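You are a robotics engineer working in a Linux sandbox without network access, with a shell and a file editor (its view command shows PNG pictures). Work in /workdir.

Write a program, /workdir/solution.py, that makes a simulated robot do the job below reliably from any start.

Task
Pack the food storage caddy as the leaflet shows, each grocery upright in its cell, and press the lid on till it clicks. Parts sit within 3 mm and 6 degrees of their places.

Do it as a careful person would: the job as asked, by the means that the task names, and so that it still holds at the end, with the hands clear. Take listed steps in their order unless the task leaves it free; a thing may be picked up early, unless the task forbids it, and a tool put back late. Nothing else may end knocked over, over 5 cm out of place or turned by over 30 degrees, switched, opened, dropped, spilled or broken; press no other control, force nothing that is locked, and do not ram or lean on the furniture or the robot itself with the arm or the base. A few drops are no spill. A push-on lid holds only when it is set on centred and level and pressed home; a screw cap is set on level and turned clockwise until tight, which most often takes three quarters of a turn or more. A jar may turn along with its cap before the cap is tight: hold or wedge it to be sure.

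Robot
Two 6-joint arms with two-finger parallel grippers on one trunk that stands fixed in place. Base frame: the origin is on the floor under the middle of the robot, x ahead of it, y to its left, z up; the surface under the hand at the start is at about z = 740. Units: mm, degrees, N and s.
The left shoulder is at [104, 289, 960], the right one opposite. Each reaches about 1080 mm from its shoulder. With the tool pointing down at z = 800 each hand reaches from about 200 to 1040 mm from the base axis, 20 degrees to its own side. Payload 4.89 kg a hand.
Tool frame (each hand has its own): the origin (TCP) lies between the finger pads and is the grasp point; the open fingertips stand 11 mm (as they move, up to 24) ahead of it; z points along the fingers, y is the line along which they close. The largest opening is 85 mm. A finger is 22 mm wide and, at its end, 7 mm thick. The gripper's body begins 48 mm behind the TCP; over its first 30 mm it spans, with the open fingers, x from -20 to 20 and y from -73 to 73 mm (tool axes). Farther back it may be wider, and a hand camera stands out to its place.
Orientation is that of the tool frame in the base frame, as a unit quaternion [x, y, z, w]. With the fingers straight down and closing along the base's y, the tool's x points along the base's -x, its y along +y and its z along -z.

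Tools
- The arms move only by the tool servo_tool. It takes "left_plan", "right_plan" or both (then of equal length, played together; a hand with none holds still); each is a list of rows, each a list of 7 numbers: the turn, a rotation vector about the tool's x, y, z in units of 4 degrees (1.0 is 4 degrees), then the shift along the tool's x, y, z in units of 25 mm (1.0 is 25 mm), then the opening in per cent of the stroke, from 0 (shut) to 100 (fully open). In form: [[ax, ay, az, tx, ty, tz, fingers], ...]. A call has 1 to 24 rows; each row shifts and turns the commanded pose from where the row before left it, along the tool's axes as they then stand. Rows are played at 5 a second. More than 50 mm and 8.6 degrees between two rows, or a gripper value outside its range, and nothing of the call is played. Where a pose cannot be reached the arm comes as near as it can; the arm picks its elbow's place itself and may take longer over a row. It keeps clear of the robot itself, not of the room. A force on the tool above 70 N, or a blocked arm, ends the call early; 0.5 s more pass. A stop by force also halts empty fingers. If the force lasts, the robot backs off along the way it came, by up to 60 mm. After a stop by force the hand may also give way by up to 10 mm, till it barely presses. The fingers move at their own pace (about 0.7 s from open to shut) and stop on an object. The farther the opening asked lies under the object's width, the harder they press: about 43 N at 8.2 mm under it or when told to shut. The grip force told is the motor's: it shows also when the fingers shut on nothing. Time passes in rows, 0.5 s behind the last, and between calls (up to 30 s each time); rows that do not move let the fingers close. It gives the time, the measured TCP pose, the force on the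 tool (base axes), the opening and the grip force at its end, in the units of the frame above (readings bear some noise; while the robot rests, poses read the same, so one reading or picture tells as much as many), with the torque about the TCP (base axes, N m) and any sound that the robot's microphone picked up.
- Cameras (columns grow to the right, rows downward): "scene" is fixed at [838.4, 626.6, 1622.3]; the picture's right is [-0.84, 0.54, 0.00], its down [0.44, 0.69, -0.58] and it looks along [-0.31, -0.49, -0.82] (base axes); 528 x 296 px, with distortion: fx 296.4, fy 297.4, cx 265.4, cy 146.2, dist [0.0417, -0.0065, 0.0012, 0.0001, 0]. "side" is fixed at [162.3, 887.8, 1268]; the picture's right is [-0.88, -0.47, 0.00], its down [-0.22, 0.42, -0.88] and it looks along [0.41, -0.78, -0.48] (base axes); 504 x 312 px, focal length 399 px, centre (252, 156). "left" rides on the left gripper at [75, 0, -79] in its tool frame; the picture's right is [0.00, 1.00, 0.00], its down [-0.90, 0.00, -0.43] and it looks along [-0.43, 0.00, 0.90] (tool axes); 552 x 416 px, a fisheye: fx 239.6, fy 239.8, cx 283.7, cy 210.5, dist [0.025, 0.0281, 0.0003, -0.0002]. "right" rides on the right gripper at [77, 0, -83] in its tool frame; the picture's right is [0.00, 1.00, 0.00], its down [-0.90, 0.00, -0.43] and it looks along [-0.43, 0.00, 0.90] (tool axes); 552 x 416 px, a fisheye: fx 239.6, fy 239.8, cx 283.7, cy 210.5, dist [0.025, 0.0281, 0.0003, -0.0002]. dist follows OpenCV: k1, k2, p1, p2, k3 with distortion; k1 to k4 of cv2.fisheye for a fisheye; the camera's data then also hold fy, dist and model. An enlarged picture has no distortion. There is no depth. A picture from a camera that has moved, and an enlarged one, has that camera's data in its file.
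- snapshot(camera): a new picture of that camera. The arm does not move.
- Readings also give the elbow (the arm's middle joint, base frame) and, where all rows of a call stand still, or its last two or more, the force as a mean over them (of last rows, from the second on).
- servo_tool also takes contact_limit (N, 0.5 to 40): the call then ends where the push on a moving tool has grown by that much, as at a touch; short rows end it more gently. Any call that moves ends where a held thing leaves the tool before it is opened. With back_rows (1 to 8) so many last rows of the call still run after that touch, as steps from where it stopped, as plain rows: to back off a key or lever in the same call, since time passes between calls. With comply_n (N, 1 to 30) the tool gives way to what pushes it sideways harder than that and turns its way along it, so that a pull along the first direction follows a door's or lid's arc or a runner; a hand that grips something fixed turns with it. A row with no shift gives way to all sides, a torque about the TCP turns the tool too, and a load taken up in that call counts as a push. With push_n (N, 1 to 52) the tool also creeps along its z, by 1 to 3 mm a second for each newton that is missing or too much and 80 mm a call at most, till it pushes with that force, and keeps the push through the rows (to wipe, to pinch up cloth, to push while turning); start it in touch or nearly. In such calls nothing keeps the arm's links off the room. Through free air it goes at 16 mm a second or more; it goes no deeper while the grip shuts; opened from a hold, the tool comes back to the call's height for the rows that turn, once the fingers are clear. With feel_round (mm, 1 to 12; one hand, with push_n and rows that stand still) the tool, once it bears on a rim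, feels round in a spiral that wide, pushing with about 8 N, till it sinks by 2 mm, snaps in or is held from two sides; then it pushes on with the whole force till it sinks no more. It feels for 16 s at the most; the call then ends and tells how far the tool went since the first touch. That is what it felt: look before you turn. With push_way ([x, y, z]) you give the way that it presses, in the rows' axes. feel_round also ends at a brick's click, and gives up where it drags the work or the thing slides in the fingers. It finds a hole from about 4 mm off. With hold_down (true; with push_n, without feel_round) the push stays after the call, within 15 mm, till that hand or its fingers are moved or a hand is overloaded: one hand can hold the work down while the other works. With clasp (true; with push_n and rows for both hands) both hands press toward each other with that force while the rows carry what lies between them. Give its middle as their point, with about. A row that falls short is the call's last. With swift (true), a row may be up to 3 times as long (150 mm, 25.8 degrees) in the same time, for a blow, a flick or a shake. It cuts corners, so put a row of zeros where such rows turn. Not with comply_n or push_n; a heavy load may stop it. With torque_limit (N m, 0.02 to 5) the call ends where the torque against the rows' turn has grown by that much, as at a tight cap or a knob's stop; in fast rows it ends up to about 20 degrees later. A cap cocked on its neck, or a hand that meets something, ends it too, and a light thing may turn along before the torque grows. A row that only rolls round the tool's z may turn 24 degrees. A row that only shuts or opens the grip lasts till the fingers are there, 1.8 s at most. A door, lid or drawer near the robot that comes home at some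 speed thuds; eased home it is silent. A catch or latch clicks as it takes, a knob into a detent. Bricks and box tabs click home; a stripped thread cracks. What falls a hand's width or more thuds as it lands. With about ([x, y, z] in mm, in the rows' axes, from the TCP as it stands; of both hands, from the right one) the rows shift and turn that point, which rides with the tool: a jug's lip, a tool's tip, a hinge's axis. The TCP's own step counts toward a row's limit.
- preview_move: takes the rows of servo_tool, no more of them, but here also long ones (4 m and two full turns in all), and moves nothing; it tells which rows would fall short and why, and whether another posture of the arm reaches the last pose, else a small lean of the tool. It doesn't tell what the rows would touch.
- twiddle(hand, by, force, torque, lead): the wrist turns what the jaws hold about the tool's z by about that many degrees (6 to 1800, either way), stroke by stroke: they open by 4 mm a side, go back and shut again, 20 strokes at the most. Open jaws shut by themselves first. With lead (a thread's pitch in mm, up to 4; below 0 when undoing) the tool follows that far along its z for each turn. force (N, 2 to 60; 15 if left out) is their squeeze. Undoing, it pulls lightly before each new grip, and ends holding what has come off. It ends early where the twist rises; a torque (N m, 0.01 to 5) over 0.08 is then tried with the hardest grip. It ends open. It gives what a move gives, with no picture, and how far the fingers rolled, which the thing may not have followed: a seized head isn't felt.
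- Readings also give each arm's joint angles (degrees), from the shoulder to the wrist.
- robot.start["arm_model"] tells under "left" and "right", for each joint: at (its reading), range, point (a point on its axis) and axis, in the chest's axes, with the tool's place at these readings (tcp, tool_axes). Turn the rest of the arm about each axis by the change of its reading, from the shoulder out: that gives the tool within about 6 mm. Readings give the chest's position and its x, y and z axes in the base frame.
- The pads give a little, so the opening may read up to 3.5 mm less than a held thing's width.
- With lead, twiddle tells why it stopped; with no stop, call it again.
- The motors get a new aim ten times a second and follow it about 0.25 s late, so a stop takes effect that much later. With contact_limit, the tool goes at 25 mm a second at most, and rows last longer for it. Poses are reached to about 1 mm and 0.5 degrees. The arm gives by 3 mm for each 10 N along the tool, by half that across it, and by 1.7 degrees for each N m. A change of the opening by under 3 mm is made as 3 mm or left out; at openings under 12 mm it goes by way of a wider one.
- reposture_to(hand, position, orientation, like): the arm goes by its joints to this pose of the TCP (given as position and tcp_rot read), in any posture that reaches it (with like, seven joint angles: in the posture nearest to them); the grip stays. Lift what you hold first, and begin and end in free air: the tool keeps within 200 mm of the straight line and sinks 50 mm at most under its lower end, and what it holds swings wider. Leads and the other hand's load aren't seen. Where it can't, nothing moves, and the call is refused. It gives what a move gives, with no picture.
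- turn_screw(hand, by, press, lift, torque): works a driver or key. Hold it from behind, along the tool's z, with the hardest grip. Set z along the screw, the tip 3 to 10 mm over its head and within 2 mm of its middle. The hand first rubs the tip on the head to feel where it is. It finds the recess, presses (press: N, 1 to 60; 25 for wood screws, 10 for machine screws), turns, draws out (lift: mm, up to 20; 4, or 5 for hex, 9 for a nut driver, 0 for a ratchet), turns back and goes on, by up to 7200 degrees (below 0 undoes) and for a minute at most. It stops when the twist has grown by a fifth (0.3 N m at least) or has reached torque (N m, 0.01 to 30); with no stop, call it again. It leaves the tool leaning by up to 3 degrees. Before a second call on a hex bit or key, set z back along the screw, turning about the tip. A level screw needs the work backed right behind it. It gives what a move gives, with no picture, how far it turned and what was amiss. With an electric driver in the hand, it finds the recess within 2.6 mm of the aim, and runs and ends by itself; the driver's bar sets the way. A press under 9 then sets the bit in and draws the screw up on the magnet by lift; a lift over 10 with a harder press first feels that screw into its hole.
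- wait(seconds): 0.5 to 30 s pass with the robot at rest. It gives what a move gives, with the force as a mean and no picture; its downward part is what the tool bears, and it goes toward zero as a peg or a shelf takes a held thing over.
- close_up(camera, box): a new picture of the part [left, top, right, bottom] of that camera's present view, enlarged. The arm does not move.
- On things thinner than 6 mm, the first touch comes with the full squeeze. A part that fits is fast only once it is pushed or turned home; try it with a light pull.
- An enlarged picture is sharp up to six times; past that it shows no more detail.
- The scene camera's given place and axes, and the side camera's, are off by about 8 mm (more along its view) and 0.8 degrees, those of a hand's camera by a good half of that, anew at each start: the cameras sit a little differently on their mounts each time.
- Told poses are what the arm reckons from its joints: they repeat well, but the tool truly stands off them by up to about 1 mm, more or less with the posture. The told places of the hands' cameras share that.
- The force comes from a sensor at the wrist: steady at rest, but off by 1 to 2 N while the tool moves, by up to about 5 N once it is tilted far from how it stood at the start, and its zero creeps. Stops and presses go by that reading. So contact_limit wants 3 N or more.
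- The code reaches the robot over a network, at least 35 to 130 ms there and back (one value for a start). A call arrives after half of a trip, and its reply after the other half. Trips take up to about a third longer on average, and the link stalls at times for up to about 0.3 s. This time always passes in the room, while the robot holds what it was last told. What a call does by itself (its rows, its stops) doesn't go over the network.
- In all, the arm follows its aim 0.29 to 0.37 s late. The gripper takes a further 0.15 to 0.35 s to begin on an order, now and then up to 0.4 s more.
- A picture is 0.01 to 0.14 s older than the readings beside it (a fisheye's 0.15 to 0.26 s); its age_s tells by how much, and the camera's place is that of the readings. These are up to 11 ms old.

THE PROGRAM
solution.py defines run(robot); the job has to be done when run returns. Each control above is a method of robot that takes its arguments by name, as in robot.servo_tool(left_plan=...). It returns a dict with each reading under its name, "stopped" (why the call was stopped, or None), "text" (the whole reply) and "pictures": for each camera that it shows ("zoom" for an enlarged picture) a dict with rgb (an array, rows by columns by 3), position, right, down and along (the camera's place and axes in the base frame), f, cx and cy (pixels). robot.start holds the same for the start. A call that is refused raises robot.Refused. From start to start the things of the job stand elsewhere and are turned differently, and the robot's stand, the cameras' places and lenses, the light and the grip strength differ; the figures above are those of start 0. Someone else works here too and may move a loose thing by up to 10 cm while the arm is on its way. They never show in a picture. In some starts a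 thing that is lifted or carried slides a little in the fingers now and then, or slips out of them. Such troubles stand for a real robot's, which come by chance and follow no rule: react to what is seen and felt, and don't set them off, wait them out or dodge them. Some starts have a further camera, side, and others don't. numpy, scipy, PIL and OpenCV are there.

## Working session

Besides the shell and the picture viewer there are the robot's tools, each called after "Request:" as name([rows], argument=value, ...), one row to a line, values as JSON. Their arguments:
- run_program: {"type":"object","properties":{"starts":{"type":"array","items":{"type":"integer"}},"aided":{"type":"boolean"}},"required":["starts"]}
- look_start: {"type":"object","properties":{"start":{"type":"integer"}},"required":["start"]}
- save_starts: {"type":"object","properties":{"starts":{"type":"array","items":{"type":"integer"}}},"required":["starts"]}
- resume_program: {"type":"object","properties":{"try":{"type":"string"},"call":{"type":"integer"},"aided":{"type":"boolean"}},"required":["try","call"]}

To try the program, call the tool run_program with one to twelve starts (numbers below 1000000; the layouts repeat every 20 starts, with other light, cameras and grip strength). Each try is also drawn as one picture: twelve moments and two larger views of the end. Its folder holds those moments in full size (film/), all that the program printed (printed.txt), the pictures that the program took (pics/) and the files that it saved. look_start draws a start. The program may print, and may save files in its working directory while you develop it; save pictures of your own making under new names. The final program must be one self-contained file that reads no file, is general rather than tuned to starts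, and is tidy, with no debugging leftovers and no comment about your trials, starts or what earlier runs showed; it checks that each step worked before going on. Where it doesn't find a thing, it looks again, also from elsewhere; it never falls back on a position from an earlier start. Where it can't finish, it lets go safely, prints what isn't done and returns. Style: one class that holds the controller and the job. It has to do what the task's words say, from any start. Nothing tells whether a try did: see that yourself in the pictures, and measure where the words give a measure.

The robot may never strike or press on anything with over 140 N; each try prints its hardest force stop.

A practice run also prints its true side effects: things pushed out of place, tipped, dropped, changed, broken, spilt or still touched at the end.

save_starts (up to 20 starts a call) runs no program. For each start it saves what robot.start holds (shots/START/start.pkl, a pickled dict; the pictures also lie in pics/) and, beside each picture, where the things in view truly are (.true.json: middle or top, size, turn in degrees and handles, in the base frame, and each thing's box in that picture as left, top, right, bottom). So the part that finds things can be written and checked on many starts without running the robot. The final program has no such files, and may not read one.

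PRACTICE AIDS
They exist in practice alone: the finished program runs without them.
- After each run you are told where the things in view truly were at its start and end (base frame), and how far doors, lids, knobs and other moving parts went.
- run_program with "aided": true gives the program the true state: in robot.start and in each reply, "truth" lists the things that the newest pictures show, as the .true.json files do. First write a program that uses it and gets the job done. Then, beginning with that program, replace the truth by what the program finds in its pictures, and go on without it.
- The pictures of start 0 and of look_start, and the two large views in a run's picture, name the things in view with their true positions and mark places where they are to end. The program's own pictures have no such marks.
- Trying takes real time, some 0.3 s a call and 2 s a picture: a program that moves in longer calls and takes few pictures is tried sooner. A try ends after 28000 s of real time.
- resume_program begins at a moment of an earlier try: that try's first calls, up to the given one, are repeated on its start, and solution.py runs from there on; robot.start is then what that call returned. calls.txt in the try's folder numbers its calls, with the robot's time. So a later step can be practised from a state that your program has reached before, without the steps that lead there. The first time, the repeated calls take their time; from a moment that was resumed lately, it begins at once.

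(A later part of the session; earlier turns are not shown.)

```bash
cd /workdir && sed -n 420,830p dev/main.py
```

```text
        half = view.gap / 2
        finger = box((-12.5, 12.5), (half - 1, half + 13), (-22, fingertip(view.gap) + 1.5))
        links = np.r_[box((-18, 18), (half + 1, half + 22), [-15]), box((-20, 20), (12, half + 32), [-42])]
        parts = [finger, links, finger * (1, -1, 1), links * (1, -1, 1), box((-300, 20), (-150, 150), [-42])]
        tool = view.told @ inv(self.bracket[view.hand])
        for points in [placed(tool, part) for part in parts] + list(blocks):
            hull = cv2.convexHull(np.clip(self.project(view, points), -2e4, 2e4).astype(np.int32))
            cv2.fillConvexPoly(mask, hull, 0)
        if view.bend is not None:
            mask[int(self.project(view, placed(tool, (20, 0, -42)))[1]):] = 0
        return mask.astype(np.float32)

    def aim_camera(self, target, distance, yaw, lean):
        """The tool pose at which the camera has a point in the clear part of its picture."""
        eye = downward((0, 0, 0), yaw, lean) @ self.bracket[self.hand] @ self.mount[self.hand]
        return downward(target - placed(eye, np.multiply((0, -0.17, 0.98), distance)), yaw, lean)

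    def stand_at(self, tool):
        """Rests at this pose or the nearest one that the arm reaches, clear of the leaflet's stand."""
        if tool[0, 3] > 740:
            tool = raised(tool, max(0, self.level() + 110 - tool[2, 3]))
        inward = np.array([60, 420 * SIDE[self.hand], 0]) - tool[:3, 3] * (1, 1, 0)
        while self.wrist(self.hand, tool).spare < 15:
            tool = pose(10 * inward / norm(inward)) @ tool
        self.rise()
        self.travel(tool, roughly=True, opening=None if self.held else STROKE, rest=2)

    def pictures_from(self, tools):
        views = []
        for tool in tools:
            self.stand_at(tool)
            views.append(self.snapshot())
        return views

    def look_round(self, spot):
        """Pictures of a spot on the table from many sides."""
        return self.pictures_from([self.aim_camera((*spot, TABLE), distance + 70 * bool(self.held), yaw, lean)
                                   for distance, yaw, lean in ROUND])

    def survey(self, hand):
        """Pictures of this hand's half of the table."""
        self.use(hand)
        side = SIDE[hand]
        corners = [(470, 0, 0), (760, 40, 60), (810, 200, 0), (790, 340, -70), (480, 350, -30)]
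        return (self.look_round((645, 190 * side))
                + self.pictures_from([downward((x, y * side, 1060), yaw * side, -5) for x, y, yaw in corners]))

    def calibrate(self, views):
        """Finds how a hand's camera truly sits: rays to the same speck have to meet."""
        hand = views[0].hand
        sift = cv2.SIFT_create(2000, contrastThreshold=0.015, enable_precise_upscale=True)
        specks = []
        for view in views:
            points, codes = sift.detectAndCompute(cv2.cvtColor(view.rgb, cv2.COLOR_RGB2GRAY), None)
            small = np.array([point.size < 12 for point in points])
            specks.append((self.rays(view, [point.pt for point in points])[small],
                           np.sqrt(codes / codes.sum(1, keepdims=True))[small]))
        pairs = [((specks[i][0][best.queryIdx], specks[j][0][best.trainIdx]), (i, j))
                 for i, j in combinations(range(len(views)), 2)
                 for best, second in cv2.BFMatcher().knnMatch(specks[i][1], specks[j][1], k=2)
                 if best.distance < 0.75 * second.distance]
        rays, which = map(np.array, zip(*pairs))
        told = np.array([view.told for view in views])

        def meeting(change):
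            eyes = (told @ self.mount[hand] @ pose(change[:3], change[3:]))[which]
            first, second = np.einsum("nkij,nkj->kni", eyes[..., :3, :3], rays)
            base = eyes[:, 1, :3, 3] - eyes[:, 0, :3, 3]
            normal, across = np.cross(first, second), np.cross(base, second)
            miss = 400 * (base * normal).sum(1) / np.hypot(norm(np.cross(base, first), axis=1), norm(across, axis=1))
            distance = (across * normal).sum(1) / ((normal ** 2).sum(1) + 1e-12)
            return miss, distance, eyes[:, 0, 2, 3] + first[:, 2] * distance

        change = np.zeros(6)
        miss, distance, height = meeting(change)
        sound = (abs(miss) < 20) & (abs(distance - 425) < 275) & (abs(height - TABLE - 110) < 150)
        rays, which = rays[sound], which[sound]
        for scale in (4, 1, 0.4):
            change = least_squares(lambda trial: meeting(trial)[0], change, loss="cauchy", f_scale=scale).x
        if (abs(meeting(change)[0]) < 1.5).sum() < 100:
            raise RuntimeError(f"the {hand} camera could not be calibrated")
        self.mount[hand] = self.mount[hand] @ pose(change[:3], change[3:])

    # ---------------------------------------------------------------- finding things from afar

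    def colours(self, view):
        """Sorts the pixels of a whole picture by their colour against the table's."""
        if not hasattr(view, "colours"):
            tool = view.told @ inv(self.bracket[view.hand])
            load = [placed(tool @ inv(view.held.grip), view.held.kind.body)] if view.held else []
            view.clear = self.unhidden(view, load)
            logs = np.log(cv2.GaussianBlur(view.rgb.astype(np.float32), (0, 0), 0.6) + 6)
            spots = self.project(view, box(range(300, 900, 10), range(-450, 400, 10), [TABLE]))
            table = self.sample(logs, spots)[0][self.sample(view.clear, spots)[0] > 0.99]
            split = np.array([[1, 0, 0], [-1, -1, 1], [0, 1, 0]])
            usual = np.median(table, 0)
            for _ in range(4):
                off = norm((table - usual) @ split * (1, 1, 0.3), axis=1)
                usual = np.median(table[off <= np.percentile(off, 45)], 0)
            view.table = np.exp(usual) - 6
            red, blue, light = np.moveaxis((logs - usual) @ split, -1, 0)
            view.colours = {
                "green": (red < -0.27) & (blue < -0.15),
                "blue": (blue > 0.35) & (red < 0.3),
                "red": (red > 0.75) & (blue > -0.6),
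                "red or green": (red > 0.45) | (red < -0.27) & (blue < -0.15),
                "yellow": (red > 0.15) & (red < 0.7) & (blue < 0),
                "wood": (red > 0.22) & (red < 0.7) & (blue < -0.03) & (blue > -0.5),
                "grey": (red > 0.05) & (red < 0.3) & (blue > 0.06) & (blue < 0.3) & (light > -0.6),
                "cream": ((red > 0.11) & (red < 0.32) & (blue > -0.14) & (blue < 0.2) & (light > -0.4)
                          & ((red - blue > 0.09) | (light > 0.2))),
                "other": np.hypot(red, blue) > 0.085}
        return view.colours

    def share(self, views, colour, points):
        """For each point, the share of the pictures in which it has this colour."""
        found = seen = 0
        for view in views:
            mask = self.colours(view)[colour].astype(np.float32)
            pixels = self.project(view, points)
            weight = self.sample(view.clear, pixels) * 400 ** 2 / ((points - self.eye(view)[:3, 3]) ** 2).sum(-1)
            found, seen = found + weight * self.sample(mask, pixels), seen + weight
        return (found / np.maximum(seen, 0.5)).astype(np.float32)

    def candidates(self, name, views, middle=(630, -20), half=(370, 520)):
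        """Poses in an area at which the pictures seem to show such a thing, best first."""
        kind, cell = KINDS[name], 3.0
        xs, ys = np.meshgrid(*[np.arange(m - h, m + h, cell) for m, h in zip(middle, half)], indexing="ij")
        layers = [self.share(views, colour, np.dstack([xs, ys, np.full(xs.shape, TABLE + height)])) ** 2
                  for colour, height, *_ in kind.marks]

        best, best_yaw = np.full(xs.shape, -1.0), np.zeros(xs.shape)
        for yaw in range(0, max(kind.period, 1), 3):
            score = 0
            for layer, (_, _, half_x, half_y, weight, against) in zip(layers, kind.marks):
                size = int((np.hypot(half_x, half_y or 0) + 24) / cell)
                gap = outside(*np.mgrid[-size:size + 1, -size:size + 1] * cell, yaw, half_x, half_y)
                patch, border = np.clip(0.5 - gap / cell, 0, 1), (gap > 6) & (gap < 16)
                score = score + cv2.filter2D(layer, -1, weight * patch / patch.sum() - against * border / border.sum())
            best_yaw[score > best] = yaw
            best = np.maximum(best, score)
        found = []
        while best.max() > 0.2 and len(found) < 6:
            at = np.unravel_index(best.argmax(), best.shape)
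            found.append(pose((xs[at], ys[at], TABLE + kind.base), (0, 0, best_yaw[at])))
            best[outside(xs - xs[at], ys - ys[at], best_yaw[at], *kind.footprint) < 22] = -1
        return found

    def contrast(self, view, mask, corners, reach):
        """For convex point sets: how much a mask falls across their outlines, and how long these are."""
        flat = np.clip(self.project(view, corners), -20, np.add(mask.shape[::-1], 20)).astype(np.float32)
        angles = np.radians(np.arange(0, 360, 18))
        rim = np.take_along_axis(flat, (flat @ np.array([np.cos(angles), np.sin(angles)])).argmax(1)[..., None], 1)
        sides = np.roll(rim, -1, 1) - rim
        lengths = norm(sides, axis=-1)
        spots = rim[:, :, None] + sides[:, :, None] * np.linspace(0.08, 0.92, 6)[:, None]
        outward = (sides[..., ::-1] * (reach, -reach) / (lengths[..., None] + 1e-6))[:, :, None]
        mask = cv2.GaussianBlur(mask, (0, 0), 0.6 * reach)
        inner, outer = [self.sample(mask, (spots + way * outward).reshape(len(rim), -1, 2)) for way in (-1, 1)]
        return np.array([((inner - outer).reshape(spots.shape[:3]).mean(-1) * lengths).sum(1), lengths.sum(1)])

    def locate(self, thing, views, middle, half):
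        """The pose in an area, upright or not, at which the pictures best show a thing, and its score."""
        kind, chance, count = thing.kind, np.random.default_rng(0), 8000
        pivot, layers = kind.parts[0][1].mean(0), []
        for view, (colour, corners) in product(views, kind.parts):
            alike = [placed(other.pose, points) for other in self.others(thing)
                     for tone, points in other.kind.parts if tone == colour]
            mask = self.colours(view)[colour] * view.clear * (0.3 + 0.7 * self.unhidden(view, alike))
            layers.append((view, mask, corners - pivot))

        def rated(turns, centres, reach):
            axes = turns.inv().as_matrix()
            foot = centres[:, 2] + ((kind.body - pivot) @ axes)[..., 2].min(1) - TABLE
            centres = centres + np.outer(np.maximum(0, -foot), (0, 0, 1))
            fall, length = sum(self.contrast(view, mask, corners @ axes + centres[:, None], reach)
                               for view, mask, corners in layers)
            return centres, fall / (length + 50) - np.maximum(0, foot) / 1000

        grid = box(*[np.linspace(m - h, m + h, 70) for m, h in zip(middle, half)], TABLE + np.arange(2, 130, 9))
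        odds = self.share(views, kind.parts[0][0], grid.reshape(-1, 70, 3)).ravel().astype(float) ** 6 + 1e-9
        tilts = chance.choice((0, 90, 90, 180), count) + chance.normal(size=count) * chance.choice((0, 30), count)
        rolls = chance.choice([0] if thing.thin else [0, 90, 180, 270], count)
        turns = Rotation.from_euler("ZXZ", np.c_[chance.uniform(0, 360, count), tilts, rolls], degrees=True)
        centres, scores = rated(turns, chance.choice(grid, count, p=odds / odds.sum()), 7)
        for keep, size, reach in np.geomspace((200, 12, 7), (4, 0.7, 1.5), 30):
            keep, tries = int(keep), int(max(8, 200 / keep))
            parents = np.repeat(np.argsort(-scores)[:keep], tries)
            nudges = chance.normal(0, size, (len(parents), 2, 3)) * chance.integers(2, size=(len(parents), 2, 3))
            nudges[::tries] = nudges[1::tries] = 0
            nudges[1::tries, 1] = 120 * np.eye(3)[chance.integers(3, size=keep)]
            turns = turns[parents] * Rotation.from_rotvec(1.5 * nudges[:, 1], degrees=True)
            centres, scores = rated(turns, centres[parents] + 0.6 * nudges[:, 0], reach)
            best = scores.reshape(keep, tries).argmax(1) + np.arange(keep) * tries
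            turns, centres, scores = turns[best], centres[best], scores[best]
        best = scores.argmax()
        return pose(centres[best], turns[best].as_rotvec(degrees=True)) @ pose(-pivot), scores[best]

    def right_way_up(self, thing):
        """The pose of a saltine stack, turned on its head if the name on its faces reads that way."""
        word = lettering("SALTINE", 37, 6)
        ways = sorted((thing.pose, thing.pose @ pose((0, 0, thing.kind.height), (180, 0, 0))), key=lambda at: -at[2, 2])
        middle = ways[0] @ pose((0, 0, thing.kind.height / 2))
        across, up = np.meshgrid(np.arange(-26, 26, 0.25), np.arange(18, -18, -0.25))
        votes = np.array([0.02, 0])
        for yaw, lean in ((70, 20), (0, 20), (0, -25), (-70, 20)):
            self.stand_at(self.aim_camera(middle[:3, 3], 280, yaw, lean))
            view = self.close_up(placed(thing.pose, thing.kind.body))
            for turn in range(0, 360, 90):
                face = middle @ pose(turn=(0, 0, turn)) @ pose((thing.kind.width / 2, 0, 0))
                sight = placed(inv(face), self.eye(view)[:3, 3])
                if sight[0] > 0.3 * norm(sight):
                    matches = []
                    for slant in np.linspace(-0.2, 0.2, 5):
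                        pixels = self.project(view, placed(face, np.dstack([0 * up, across, up + slant * across])))
                        seen = self.sample(view.rgb[..., 1].astype(np.float32), pixels)
                        ink = cv2.GaussianBlur(seen, (0, 0), 10) - seen
                        matches.append([cv2.matchTemplate(ink, way, cv2.TM_CCOEFF_NORMED).max()
                                        for way in (word, cv2.flip(word, -1))])
                    votes += np.max(matches, 0) ** 3
        self.note("votes", votes)
        return ways[votes.argmax()]

    # ---------------------------------------------------------------- measuring things from near

    def edge_points(self, view, outlines, at, solids):
        """Visible points along outlines: pixel, outward normal, and how each moves with the pose."""
        nudges = [at @ pose(*np.split(nudge, 2)) for nudge in np.eye(6) * 0.1]
        for corners, tint in outlines:
            flat = self.project(view, placed(at, corners))
            order = cv2.convexHull(flat.astype(np.float32), returnPoints=False)[:, 0]
            ring = np.r_[order, order[0]]
            along = np.r_[0, np.cumsum(norm(np.diff(corners[ring], axis=0), axis=1))]
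            marks = np.arange(0.5, along[-1], 1.0)
            points = np.transpose([np.interp(marks, along, axis) for axis in corners[ring].T])
            normals = np.diff(flat[ring], axis=0)[np.searchsorted(along, marks) - 1, ::-1] * (1, -1)
            normals /= norm(normals, axis=1, keepdims=True) + 1e-9
            spots = placed(at, points)
            pixels = self.project(view, spots)
            slopes = np.stack([self.project(view, placed(nudged, points)) - pixels for nudged in nudges], -1) * 10
            keep = self.sample(view.clear, pixels)[0] > 0.99
            sight = spots[:, None] + (self.eye(view)[:3, 3] - spots[:, None]) * np.arange(0.02, 0.7, 0.02)[:, None]
            for where, kind, margin in solids:
                x, y, z = np.moveaxis(placed(inv(where), sight), -1, 0)
                depth = np.maximum(outside(x, y, 0, *kind.footprint), np.maximum(-z, z - kind.body[:, 2].max()))
                keep &= depth.min(1) > margin
            if keep.any():
                yield tint, pixels[keep], normals[keep], slopes[keep]

    def fit(self, view, kind, guess, spread, outlines, solids=()):
        """Lays a thing's outlines on the edges in a picture: its pose, and how much of them is there."""
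        view.clear = self.unhidden(view)
        scale = view.focal[0] / placed(inv(self.eye(view)) @ guess, (0, 0, kind.height))[2]
        relative = (view.rgb / self.table_colour[view.hand]).astype(np.float32)

        def edge_strength(blur):
            down, right = np.gradient(cv2.GaussianBlur(relative, (0, 0), blur) * (-2.5 * blur), axis=(0, 1))

            def strength(tint, pixels, normals):
                fall = self.sample(right, pixels) * normals[..., :1] + self.sample(down, pixels) * normals[..., 1:]
                return (fall @ tint[0] if tint[0] else norm(fall, axis=-1)) / tint[1]
            return strength

        def edges(at):
            return self.edge_points(view, outlines, at, [(at, kind, -1.2), *solids])

        trials = np.random.default_rng(0).uniform(-1, 1, (5000, 6)) * spread
        trials[:2000] *= np.linspace(0, 1, 2000)[:, None]
        scores, strength = np.zeros(len(trials)), edge_strength(0.9 * scale)
        for tint, pixels, normals, slopes in edges(guess):
            moved = pixels[::2] + np.einsum("nij,tj->tni", slopes[::2], trials, optimize=True)
            scores += np.clip(strength(tint, moved, normals[::2]), 0, 1).sum(1)
        change = trials[scores.argmax()]

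        support, strength = 0.0, edge_strength(max(1.2, 0.25 * scale))
        for window in (2.0, 1.4, 1.0, 0.7, 0.5, 0.5):
            offsets = np.linspace(-2.5, 2.5, 51) * window
            rows, misses, strengths = [], [], []
            for tint, pixels, normals, slopes in edges(guess @ pose(change[:3], change[3:])):
                fall = strength(tint, pixels[:, None] + normals[:, None] * offsets[:, None] * scale, normals[:, None])
                peaks = np.zeros_like(fall)
                peaks[:, 1:-1] = fall[:, 1:-1] * (fall[:, 1:-1] >= np.maximum(fall[:, :-2], fall[:, 2:]))
                best = (np.clip(peaks, 0, 1.5) * np.exp(-0.5 * (offsets / window) ** 2)).argmax(1)
                rows.append(np.einsum("ni,nij->nj", normals, slopes) / scale)
                misses.append(offsets[best])
                strengths.append(np.clip(peaks[np.arange(len(best)), best], 0, 1))
            if sum(map(len, rows)) < 30:
                return guess, 0.0
            rows, misses, strengths = map(np.concatenate, (rows, misses, strengths))
            weights = strengths ** 2 / (1 + (misses / window) ** 2) ** 2
            prior = (1.5 / spread) ** 2
            change = change + np.linalg.solve(rows.T * weights @ rows + np.diag(prior),
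                                              rows.T @ (weights * misses) - prior * change)
            support = np.mean((strengths > 0.4) & (abs(misses) < 0.7))
        return guess @ pose(change[:3], change[3:]), support

    def measure(self, thing, *spreads):
        """Takes a thing's pose from a close picture; tells whether it is there.

        A later, wider spread is believed only if it fits clearly better than the one before.
        """
        view = self.close_up(placed(thing.pose, self.surroundings(thing.kind)))
        solids = [(self.pose_in_hand(view) if other is self.held else other.pose, other.kind, -1.2 if other.packed else 2)
                  for other in self.others(thing) if other.name not in ("caddy", "lid")
                  and not (thing is self.caddy and other.thin and other is not self.held)]
        outlines = thing.kind.outlines
        if thing is self.caddy and self.held and self.held.name == "lid":
            outlines = outlines + [(placed(inv(thing.pose) @ other.pose, corners), tint) for other in self.things
                                   if other.name in ("jar", "saltine stack") for corners, tint in other.kind.outlines]
        best, needed = None, 0.55
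        for spread in spreads:
            guess = thing.pose if spread is OFFERED else levelled(thing.pose)
            found, support = self.fit(view, thing.kind, guess, spread, outlines, solids)
            if support > needed:
                best, needed = found, support + 0.15
            if needed > 1:
                break
        if best is not None:
            self.update(thing, best)
        return best is not None

    def update(self, thing, at):
        if thing is self.caddy:
            for other in self.things[1:]:
                if other is not self.held and self.in_caddy(other):
                    other.pose = at @ inv(thing.pose) @ other.pose
        thing.pose = at

    def in_caddy(self, thing):
        x, y, _ = placed(inv(self.caddy.pose), thing.pose[:3, 3])
        return outside(x, y, 0, *self.caddy.kind.footprint) < 0

    @staticmethod
    def surroundings(kind):
        points = np.vstack([corners for corners, _ in kind.outlines + (kind.carried or [])])
        return points + np.sign(points) * (6, 6, 0)

    def pose_in_hand(self, view):
        return view.told @ inv(self.bracket[view.hand]) @ inv(self.held.grip)

    def measure_held(self):
        """Sees how the carried thing now sits in the fingers; tells whether it could."""
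        thing = self.held
        view = self.close_up(placed(self.tool(self.hand) @ inv(thing.grip), self.surroundings(thing.kind)))
        guess = self.pose_in_hand(view)
        for spread in (HELD, ASKEW):
            found, support = self.fit(view, thing.kind, guess, spread, thing.kind.carried or thing.kind.outlines)
            if support > 0.65:
                thing.grip = inv(found) @ guess @ thing.grip
                return True
        return False

    # ---------------------------------------------------------------- keeping track

    def others(self, thing):
        return [other for other in self.things if other is not thing and other.state != "lost"]

    @staticmethod
    def mislaid(thing, why):
        """Marks a thing as one to be looked for, and gives the setback to raise."""
        thing.state = "lost"
        return RuntimeError(f"the {thing.name} {why}")

    def with_label_in_front(self, at, views):
        """The caddy's pose, turned about if its label is on the other wall."""
        label = box(range(-30, 31, 5), [-68], (26, 30, 34))
        return max((at, at @ pose(turn=(0, 0, 180))),
                   key=lambda way: self.share(views, "yellow", placed(way, label)).mean())

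    def take_stock(self):
        """Calibrates both cameras and finds the caddy and all that goes into it."""
        self.use("right")
        self.views = []
        for hand in SIDE:
            views = self.survey(hand)
            self.calibrate(views)
            for view in views:
                self.colours(view)
            self.table_colour[hand] = np.median([view.table for view in views], 0)
            self.views += views
        names = ["caddy"] + [name for name, _, _ in LEAFLET]
        for name in dict.fromkeys(names):
            found = self.candidates(name, self.views)[:names.count(name)]
            found += [pose((630, 0, TABLE))] * (names.count(name) - len(found))
            self.things += [SimpleNamespace(name=name, kind=KINDS[name], pose=at, thin="partition" in name,
                                            state="standing", packed=False, tried=[]) for at in found]
        self.caddy, partitions = self.things[0], [thing.pose for thing in self.things if thing.thin]
        middle = np.mean(partitions, 0)[:2, 3]
        self.rack = SimpleNamespace(kind=RACK, pose=pose((*middle, TABLE), (0, 0, yaw_of(partitions[0]))))
        if not self.recognise_caddy(self.views):
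            self.search_caddy()

    def recognise_caddy(self, views, *area):
        """Takes a close look at each place where the pictures seem to show the caddy."""
        last = self.caddy.pose
        for guess in self.candidates("caddy", views, *area)[:3]:
            self.update(self.caddy, self.with_label_in_front(guess, views))
            self.use_for(guess[:2, 3])
            self.stand_at(downward((*guess[:2, 3], self.level() + 20)))
            if self.measure(self.caddy, STANDING):
                return True
        self.update(self.caddy, last)
        return False

    def search_caddy(self):
        """Looks for the caddy round the place where it was, and then from farther off."""
        print("Looking for the caddy.")
        spot = self.caddy.pose[:2, 3]
        for shift in ((0, 0), (0, 200), (0, -200)):
            if self.recognise_caddy(self.look_round(spot + shift), spot + shift, (260, 260)):
                return
```

```bash
cd /workdir && sed -n 830,1214p dev/main.py
```

```text
                return
        raise RuntimeError("the caddy cannot be found")

    def search(self, thing):
        """Looks for a thing round its last place and, failing that, all over the table, till two looks agree."""
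        print(f"Looking for the {thing.name}.")
        thing.state, middle = "lost", (0, 0, thing.kind.height / 2)
        spot = placed(thing.pose, middle) + (0, 0, 1000)
        for _ in range(5):
            self.use_for(spot[:2])
            at, score = self.locate(thing, self.look_round(spot[:2]), spot[:2], (220, 220))
            if score < 0.2:
                at, _ = self.locate(thing, self.survey("left") + self.survey("right"), (600, 0), (400, 560))
            elif norm(placed(at, middle) - spot) < 10:
                break
            spot = placed(at, middle)
        else:
            raise RuntimeError(f"the {thing.name} cannot be found")
        thing.pose = at
        if thing.name == "saltine stack":
            thing.pose = self.right_way_up(thing)
        stands = thing.pose[2, 2] > 0.995 and thing.pose[2, 3] < TABLE + 5
        thing.state = "standing" if stands and not thing.thin and not self.in_caddy(thing) else "fallen"

    # ---------------------------------------------------------------- planning

    @staticmethod
    def grip_of(kind, lean):
        """The tool's pose in the frame of a thing that it holds."""
        return downward((0, 0, kind.height - kind.depth), 0, lean) @ pose((0, 0, -fingertip(kind.width)))

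    def effort(self, hand, tool):
        """How near a tool pose is to the arm's limits."""
        wrist = self.wrist(hand, tool)
        if wrist.spare < 8 or abs(wrist.roll) > 163:
            return np.inf
        from_other_arm = norm(placed(tool, (0, 0, -242))[:2] - (100, -350 * SIDE[hand]))
        return max(0, 40 - wrist.spare) / 16 + max(0, abs(wrist.roll) - 130) / 30 + max(0, 350 - from_other_arm) / 25

    def strain(self, hand, at, grip):
        """How awkward it is for a hand to hold a thing upright at this pose and to lift it there."""
        tool = raised(at, TABLE + CARRY - at[2, 3]) @ grip
        return self.effort(hand, tool) + (yaw_of(tool) / 100) ** 2 if abs(yaw_of(tool)) <= 110 else np.inf

    def crowding(self, thing, at):
        """How near the open fingers would come to the things round this one."""
        reach = thing.kind.gape / 2 + 12
        x, y, _ = placed(at, box((-11, 0, 11), (-reach, reach), [0])).T
        room = min(outside(x - other.pose[0, 3], y - other.pose[1, 3], yaw_of(other.pose), *other.kind.footprint).min()
                   for other in self.others(thing))
        return max(0, 20 - room) / 5

    def room(self, thing, points):
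        """How far points stay clear of the table and of all things but this one."""
        gaps = [points[:, 2] - TABLE]
        for other in self.others(thing) + [self.rack]:
            x, y, z = placed(inv(other.pose), points).T
            gap = np.max([outside(x, y, 0, *other.kind.footprint), z - other.kind.body[:, 2].max(), -z], 0)
            if other is self.caddy:
                gap = np.maximum(gap, np.minimum(-3 - outside(x, y, 0, *other.kind.footprint), z - FLOOR))
            gaps.append(gap)
            if other.kind.crest:
                gaps.append(np.max([outside(x, y, 0, *other.kind.crest), z - other.kind.height, -z], 0))
        return np.min(gaps)

    def plan(self, thing, target):
        """The easiest way for one hand to take a thing to a pose, or to that pose turned about."""
        inside = self.in_caddy(thing)
        takes = [upright(thing.pose, yaw_of(thing.pose) + turn) for turn in range(0, 360, thing.kind.period or 15)]
        if inside:
            room = [abs(wrapped(yaw_of(at) - yaw_of(target), 180)) / 5 for at in takes]
        else:
            room = [self.crowding(thing, at) for at in takes]
        best = SimpleNamespace(cost=np.inf)
        for hand, lean in product(SIDE, (0, 8, 15, -8, -15)):
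            grip = self.grip_of(thing.kind, lean)
            costs = np.add([self.strain(hand, at, grip) for at in takes], room)
            cost = costs.min() + self.strain(hand, self.handier(hand, target, grip), grip)
            cost += abs(lean) / 5 + 0.3 * (hand != self.hand)
            if cost < best.cost:
                best = SimpleNamespace(cost=cost, hand=hand, grip=grip, take=takes[costs.argmin()], inside=inside)
        return best

    def handier(self, hand, at, grip):
        """This pose or the same turned about, whichever is easier on the arm."""
        return min((at, at @ pose(turn=(0, 0, 180))), key=lambda way: self.strain(hand, way, grip))

    def holds(self, thing):
        """All ways to close the fingers on a thing as it lies: its pose, the tool's, and the width between them."""
        kind = thing.kind
        for turn in range(0, 360, kind.period or 15):
            at = thing.pose @ pose(turn=(0, 0, turn))
            for lean in (0, 15, -15):
                yield at, at @ self.grip_of(kind, lean), kind.width
            for roll in (0, 180):
                if thing.thin:
                    for lean in (60, 75, 90, 105):
                        tips = at @ pose((0, 0, 54), (lean, 0, 0)) @ downward((0, 11, 0), 90 + roll)
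                        tips = downward(tips[:3, 3], yaw_of(tips)) if tips[2, 2] < -0.985 else tips
                        yield at, tips @ pose((0, 0, -fingertip(TAB))), TAB
                elif thing.name != "lid":
                    for lean in (75, 90, 105, 135):
                        tips = at @ downward((0, 0, 20), 0, -lean) @ pose((0, 0, 12), (0, 0, roll))
                        yield at, tips @ pose((0, 0, -fingertip(kind.width))), kind.width

    def plan_retrieval(self, thing, target):
        """The safest way to take a thing that does not stand as it should."""
        best = SimpleNamespace(cost=np.inf)
        for (at, tool, width), hand, margin in product(self.holds(thing), SIDE, (20, 10)):
            if tool[2, 2] > -0.68 or (width != thing.kind.width and margin > 10):
                continue
            grip, bearer = inv(at) @ tool, hand
            cost = self.effort(hand, tool) + self.effort(hand, raised(tool, CARRY)) + tilt_of(tool) / 12 - margin / 20
            cost += max(0, placed(tool, (0, 0, -242))[0] - max(740, tool[0, 3])) / 20
            cost += 4 * sum(norm(earlier[:3, 3] - tool[:3, 3]) < 12 and abs(earlier[:3, 1] @ tool[:3, 1]) > 0.97
                            for earlier in thing.tried)
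            if not self.from_above(grip):
                meeting = self.plan_meeting(hand, thing, grip)
                cost, bearer = cost + 2 + meeting.cost, OTHER[hand]
            top_grip = self.grip_of(thing.kind, 0)
            cost += min(4, self.strain(bearer, self.handier(bearer, target, top_grip), top_grip))
            if cost < best.cost:
                points = np.vstack([placed(tool @ pose((0, 0, -back)), gripper(width + margin)) for back in (0, 30)])
                cost += 1.5 * max(0, 4 - self.room(thing, points))
                if cost < best.cost:
                    best = SimpleNamespace(cost=cost, hand=hand, at=at, tool=tool, width=width, gape=width + margin)
        return best

    @staticmethod
    def from_above(grip):
        return grip[2, 2] < -0.8

    def plan_meeting(self, giver, thing, grip):
        """How to hold a thing out so that the other hand can take it by its top; both hands slant inward."""
        sum_way, cross_way = grip[:3, 2] + (0, 0, -1), grip[:3, 2] - (0, 0, -1)
        axes, _ = Rotation.align_vectors([(0, 0, -1), (0, -SIDE[giver], 0)], [sum_way, cross_way])
        offered = pose(turn=axes.as_rotvec(degrees=True)) @ pose((0, 0, -thing.kind.height / 2))
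        best = SimpleNamespace(cost=np.inf)
        for turn in (0, 180):
            taking = pose(turn=(0, 0, turn)) @ self.receiving_grip(thing)
            gap = cdist(placed(grip, gripper(50)), placed(taking, gripper(thing.kind.gape))).min()
            for yaw in (0, 25, -25):
                at = pose(MEETING, (0, 0, yaw)) @ offered
                cost = (self.effort(giver, at @ grip) + self.effort(OTHER[giver], at @ taking)
                        + abs(yaw) / 50 + turn / 360 + max(0, 30 - gap) / 4)
                if cost < best.cost:
                    best = SimpleNamespace(cost=cost, giving=at @ grip, turn=turn)
        return best

    def receiving_grip(self, thing):
        """The grip with which a hand takes a thing from the other one: a partition is taken beside its tab."""
        return pose(np.multiply((48, 0, -22), thing.thin)) @ self.grip_of(thing.kind, 0)

    def halfway_place(self, thing):
        """A free spot on the table where one hand can leave a thing for the other."""
        spots = box(range(380, 760, 20), range(-200, 201, 20), [TABLE])
        around = circles(thing.kind.footprint[0] + 35, 20)[::4]
        clutter = self.share(self.views, "other", spots[:, None] + np.r_[around, around * (0.4, 0.4, 1)]).max(1)

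        def cost(spot, mess):
            at = pose(spot)
            return (20 * mess + 10 * max(self.crowding(thing, upright(at, yaw)) for yaw in (0, 45, 90, 135))
                    + sum(self.strain(hand, at, self.grip_of(thing.kind, 0)) for hand in SIDE)
                    + apart(at, self.caddy.pose) / 200)

        return pose(spots[np.argmin(list(map(cost, spots, clutter)))])

    # ---------------------------------------------------------------- handling

    def pick(self, thing, plan):
        kind = thing.kind
        self.use(plan.hand)
        floor = TABLE + (FLOOR if plan.inside else kind.base)
        gape = kind.free if plan.inside else kind.gape
        thing.pose = raised(plan.take, floor - plan.take[2, 3])

        def grasp(height=0):
            yaw = yaw_of(thing.pose if kind.period else plan.take)
            return pose((*thing.pose[:2, 3], floor + height), (0, 0, yaw)) @ plan.grip

        for height in (CARRY - 30, kind.depth + 12):
            self.travel(grasp(height) @ pose((-40 * thing.thin, 0, 0)), opening=STROKE, rest=2)
            if not self.measure(thing, LEANING if thing.thin else STANDING):
                raise self.mislaid(thing, "is not where it was")
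        self.go(grasp(kind.depth + 12), opening=gape, rest=4)
        if self.move(grasp(), step=5, contact_limit=6, rest=1):
            raise self.mislaid(thing, "was in the fingers' way")
        self.clasp(thing, kind.width, gape)
        thing.grip, thing.origin, self.held = plan.grip, grasp() @ inv(plan.grip), thing
        self.go(grasp(20), step=10)
        self.go(grasp(CARRY), step=30)

    def clasp(self, thing, width, gape):
        """Shuts the fingers on a thing where the hand stands."""
        self.move(self.aim[self.hand], opening=max(0, width - 9), rest=3)
        span = self.reading[self.hand + "_gripper_width"]
        if not -min(4, width / 2) < span - width < 4:
            self.move(self.aim[self.hand], opening=gape, rest=3)
            self.move(self.aim[self.hand] @ pose((0, 0, -40)), step=15)
            raise self.mislaid(thing, "was not caught by the fingers")
        thing.span, thing.free, self.heard = span, max(width + 10, thing.kind.free), ""

    def retrieve(self, thing, target):
        """Picks up a thing that has fallen, leans or lies on something."""
        plan = self.plan_retrieval(thing, target)
        if plan.cost == np.inf:
            raise self.mislaid(thing, "lies out of reach")
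        self.use(plan.hand)
        thing.tried.append(plan.tool)
        self.travel(plan.tool @ pose((0, 0, -70)), opening=plan.gape, rest=3)
        beyond = 5 * (plan.width != thing.kind.width)
        if not self.move(plan.tool @ pose((0, 0, -6)), step=4, contact_limit=5):
            self.move(plan.tool @ pose((0, 0, beyond)), step=1.2, contact_limit=4)
        if (inv(self.tool(self.hand)) @ plan.tool)[2, 3] > 7:
            self.move(plan.tool @ pose((0, 0, -60)), step=15)
            raise self.mislaid(thing, "could not be got at")
        tool = self.aim[self.hand]
        self.clasp(thing, plan.width, plan.gape)
        thing.grip, thing.origin, self.held = inv(plan.at) @ tool, plan.at, thing
        self.go(tool @ pose((0, 0, -18)), step=6)
        self.go(raised(self.aim[self.hand], CARRY), step=20)
        if not self.from_above(thing.grip):
            self.hand_over(thing)
        thing.origin, thing.state = self.handier(self.hand, self.halfway_place(thing), thing.grip), "standing"

    def hand_over(self, thing):
        """Passes a thing that is held by its side to the other hand, which takes it by its top."""
        giver, kind = self.hand, thing.kind
        plan, top_grip = self.plan_meeting(giver, thing, thing.grip), self.receiving_grip(thing)
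        self.travel(plan.giving, rest=2)
        thing.pose = self.let_go().pose @ pose(turn=(0, 0, plan.turn))
        self.hand = OTHER[giver]
        try:
            for back in (100, 45):
                self.travel(thing.pose @ top_grip @ pose((0, 0, -back)), opening=70, rest=2)
            self.measure(thing, OFFERED)
            tool = thing.pose @ top_grip
            self.go(tool @ pose((0, 0, -35)), opening=kind.gape + 4, rest=3)
            self.go(tool, step=5, contact_limit=6, rest=1)
            self.clasp(thing, kind.width, kind.gape)
        except RuntimeError:
            self.move(self.aim[self.hand] @ pose((0, 0, -60)))
            self.use(giver)
            self.held = thing
            self.set_down(thing.origin)
            raise self.mislaid(thing, "could not be passed to the other hand")
        self.hand = giver
        self.go(self.aim[giver], opening=self.reading[giver + "_gripper_width"] + 14, rest=3)
        self.go(self.aim[giver] @ pose((0, 0, -70)), step=15)
        self.use(OTHER[giver])
        thing.grip, self.held = top_grip, thing

    def fetch(self, name, target):
        """Picks up the handiest thing of this name that is not yet packed; one that went astray comes first."""
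        loose = [thing for thing in self.things if thing.name == name and not thing.packed]
        loose = [thing for thing in loose if thing.state != "standing" or self.in_caddy(thing)][:1] or loose
        if loose[0].state == "lost":
            self.search(loose[0])
        if loose[0].state == "fallen":
            return self.retrieve(loose[0], target)
        plan, thing = min(((self.plan(thing, target), thing) for thing in loose), key=lambda pair: pair[0].cost)
        if plan.cost == np.inf:
            plan = self.plan(thing, self.halfway_place(thing))
        if plan.cost == np.inf:
            raise self.mislaid(thing, "stands out of reach")
        return self.pick(thing, plan)

    def lower(self, at):
        """Lets the held thing down till it touches; tells how far above this pose that is."""
        tool = at @ self.held.grip
        if not self.move(raised(tool, 3), step=4, contact_limit=5):
            self.move(raised(tool, -6), step=1.2, contact_limit=4)
        return self.tool(self.hand)[2, 3] - tool[2, 3]

    def let_go(self):
        thing, self.held = self.held, None
        thing.pose = self.tool(self.hand) @ inv(thing.grip)
        return thing

    def release(self):
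        thing = self.let_go()
        self.go(self.aim[self.hand], opening=thing.free, rest=3)
        self.go(raised(self.aim[self.hand], thing.kind.depth + 25), step=15)

    def set_down(self, at):
        self.travel(raised(at, 35) @ self.held.grip)
        self.lower(at)
        thing = self.held
        self.release()
        if thing.thin:
            thing.state = "lost"

    def put(self, seat):
        """Brings the held thing down on a pose given in the caddy's frame."""
        thing = self.held
        target = self.handier(self.hand, self.caddy.pose @ seat, thing.grip)
        if self.strain(self.hand, target, thing.grip) > 100:
            self.set_down(self.handier(self.hand, self.halfway_place(thing), thing.grip))
            raise RuntimeError(f"the {thing.name} is left for the other hand")
        seat = inv(self.caddy.pose) @ target

        def place(height):
            at = levelled(self.caddy.pose) @ seat
            return raised(at, TABLE + height - at[2, 3])

        for height in (CARRY, 82 if thing.thin else 100):
            self.travel(place(height) @ thing.grip, rest=2)
            if not self.measure_held():
                self.set_down(thing.origin)
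                raise self.mislaid(thing, "did not sit well in the fingers")
            if not self.measure(self.caddy, STEADY, STANDING):
                self.search_caddy()
                raise RuntimeError("the caddy was not where it had been")
        self.go(place(height) @ thing.grip)
        near = 66 if thing.thin or thing.name == "lid" else 24
        self.go(place(near) @ thing.grip, step=4.5, contact_limit=5)
        self.settle(place(near) @ thing.grip)
        short = self.lower(place(seat[2, 3]))
        self.note("short", short)
        if short > 18:
            raise RuntimeError(f"the {thing.name} does not go down")

    def press_lid(self):
        """Presses the lid straight down till it clicks."""
        for force in (40, 52):
            way = (-self.tool(self.hand)[2, :3]).tolist()
            self.move(self.aim[self.hand], rest=20, push_n=force, push_way=way)
            self.aim[self.hand] = self.tool(self.hand)
            self.note("pressed", self.reading.get("heard"), self.tool(self.hand)[2, 3])
            if "snap" in self.heard or "click" in self.heard:
                return
        raise RuntimeError("the lid did not click")

    def inspect(self, thing, seat, tolerance):
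        """Looks whether a thing that was just let go sits in its place."""
        self.go(self.aim[self.hand] @ pose((-40 * thing.thin, 0, 0)), opening=STROKE, rest=4)
        self.measure(self.caddy, STEADY)
        thing.pose = self.handier(self.hand, self.caddy.pose @ seat, thing.grip)
        seen = self.measure(thing, SEATED)
        error = inv(self.caddy.pose @ seat) @ thing.pose
        self.note("RESULT", thing.name, seen, error[:3, 3], turn_of(error))
        askew = abs(wrapped(yaw_of(error), thing.kind.period)) if thing.kind.period else 0
        if not seen:
            raise self.mislaid(thing, "is not seen in its place")
        if norm(error[:2, 3]) > tolerance or abs(error[2, 3]) > 4 or askew > 4:
            raise RuntimeError(f"the {thing.name} does not sit in its place")

    def pack(self, name, seat):
        for attempt in range(ATTEMPTS):
            try:
                if not self.held:
                    self.fetch(name, self.caddy.pose @ seat)
                thing = self.held
                self.put(seat)
                if name == "lid":
                    self.press_lid()
                self.release()
                if name != "lid":
                    self.inspect(thing, seat, 2.2 + 0.3 * attempt)
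                thing.packed = True
                return
            except RuntimeError as setback:
                print(f"Setback: {setback}.")
                self.note("SETBACK", setback)
                self.rise()
        raise RuntimeError(f"the {name} could not be put in its place")

    def do_job(self):
        steps = list(LEAFLET)
        try:
            self.take_stock()
            while steps:
                name, foot, yaw = steps[0]
                self.pack(name, pose(foot, (0, 0, yaw)))
                steps.pop(0)
            print("The caddy is packed and its lid has clicked.")
        except (RuntimeError, self.robot.Refused) as trouble:
            print(f"Stopped: {trouble}. Not done: {', '.join(name for name, _, _ in steps)}.")
        if self.held:
            self.set_down(self.held.origin)
        self.park()


def run(robot):
    CaddyPacker(robot).do_job()
```

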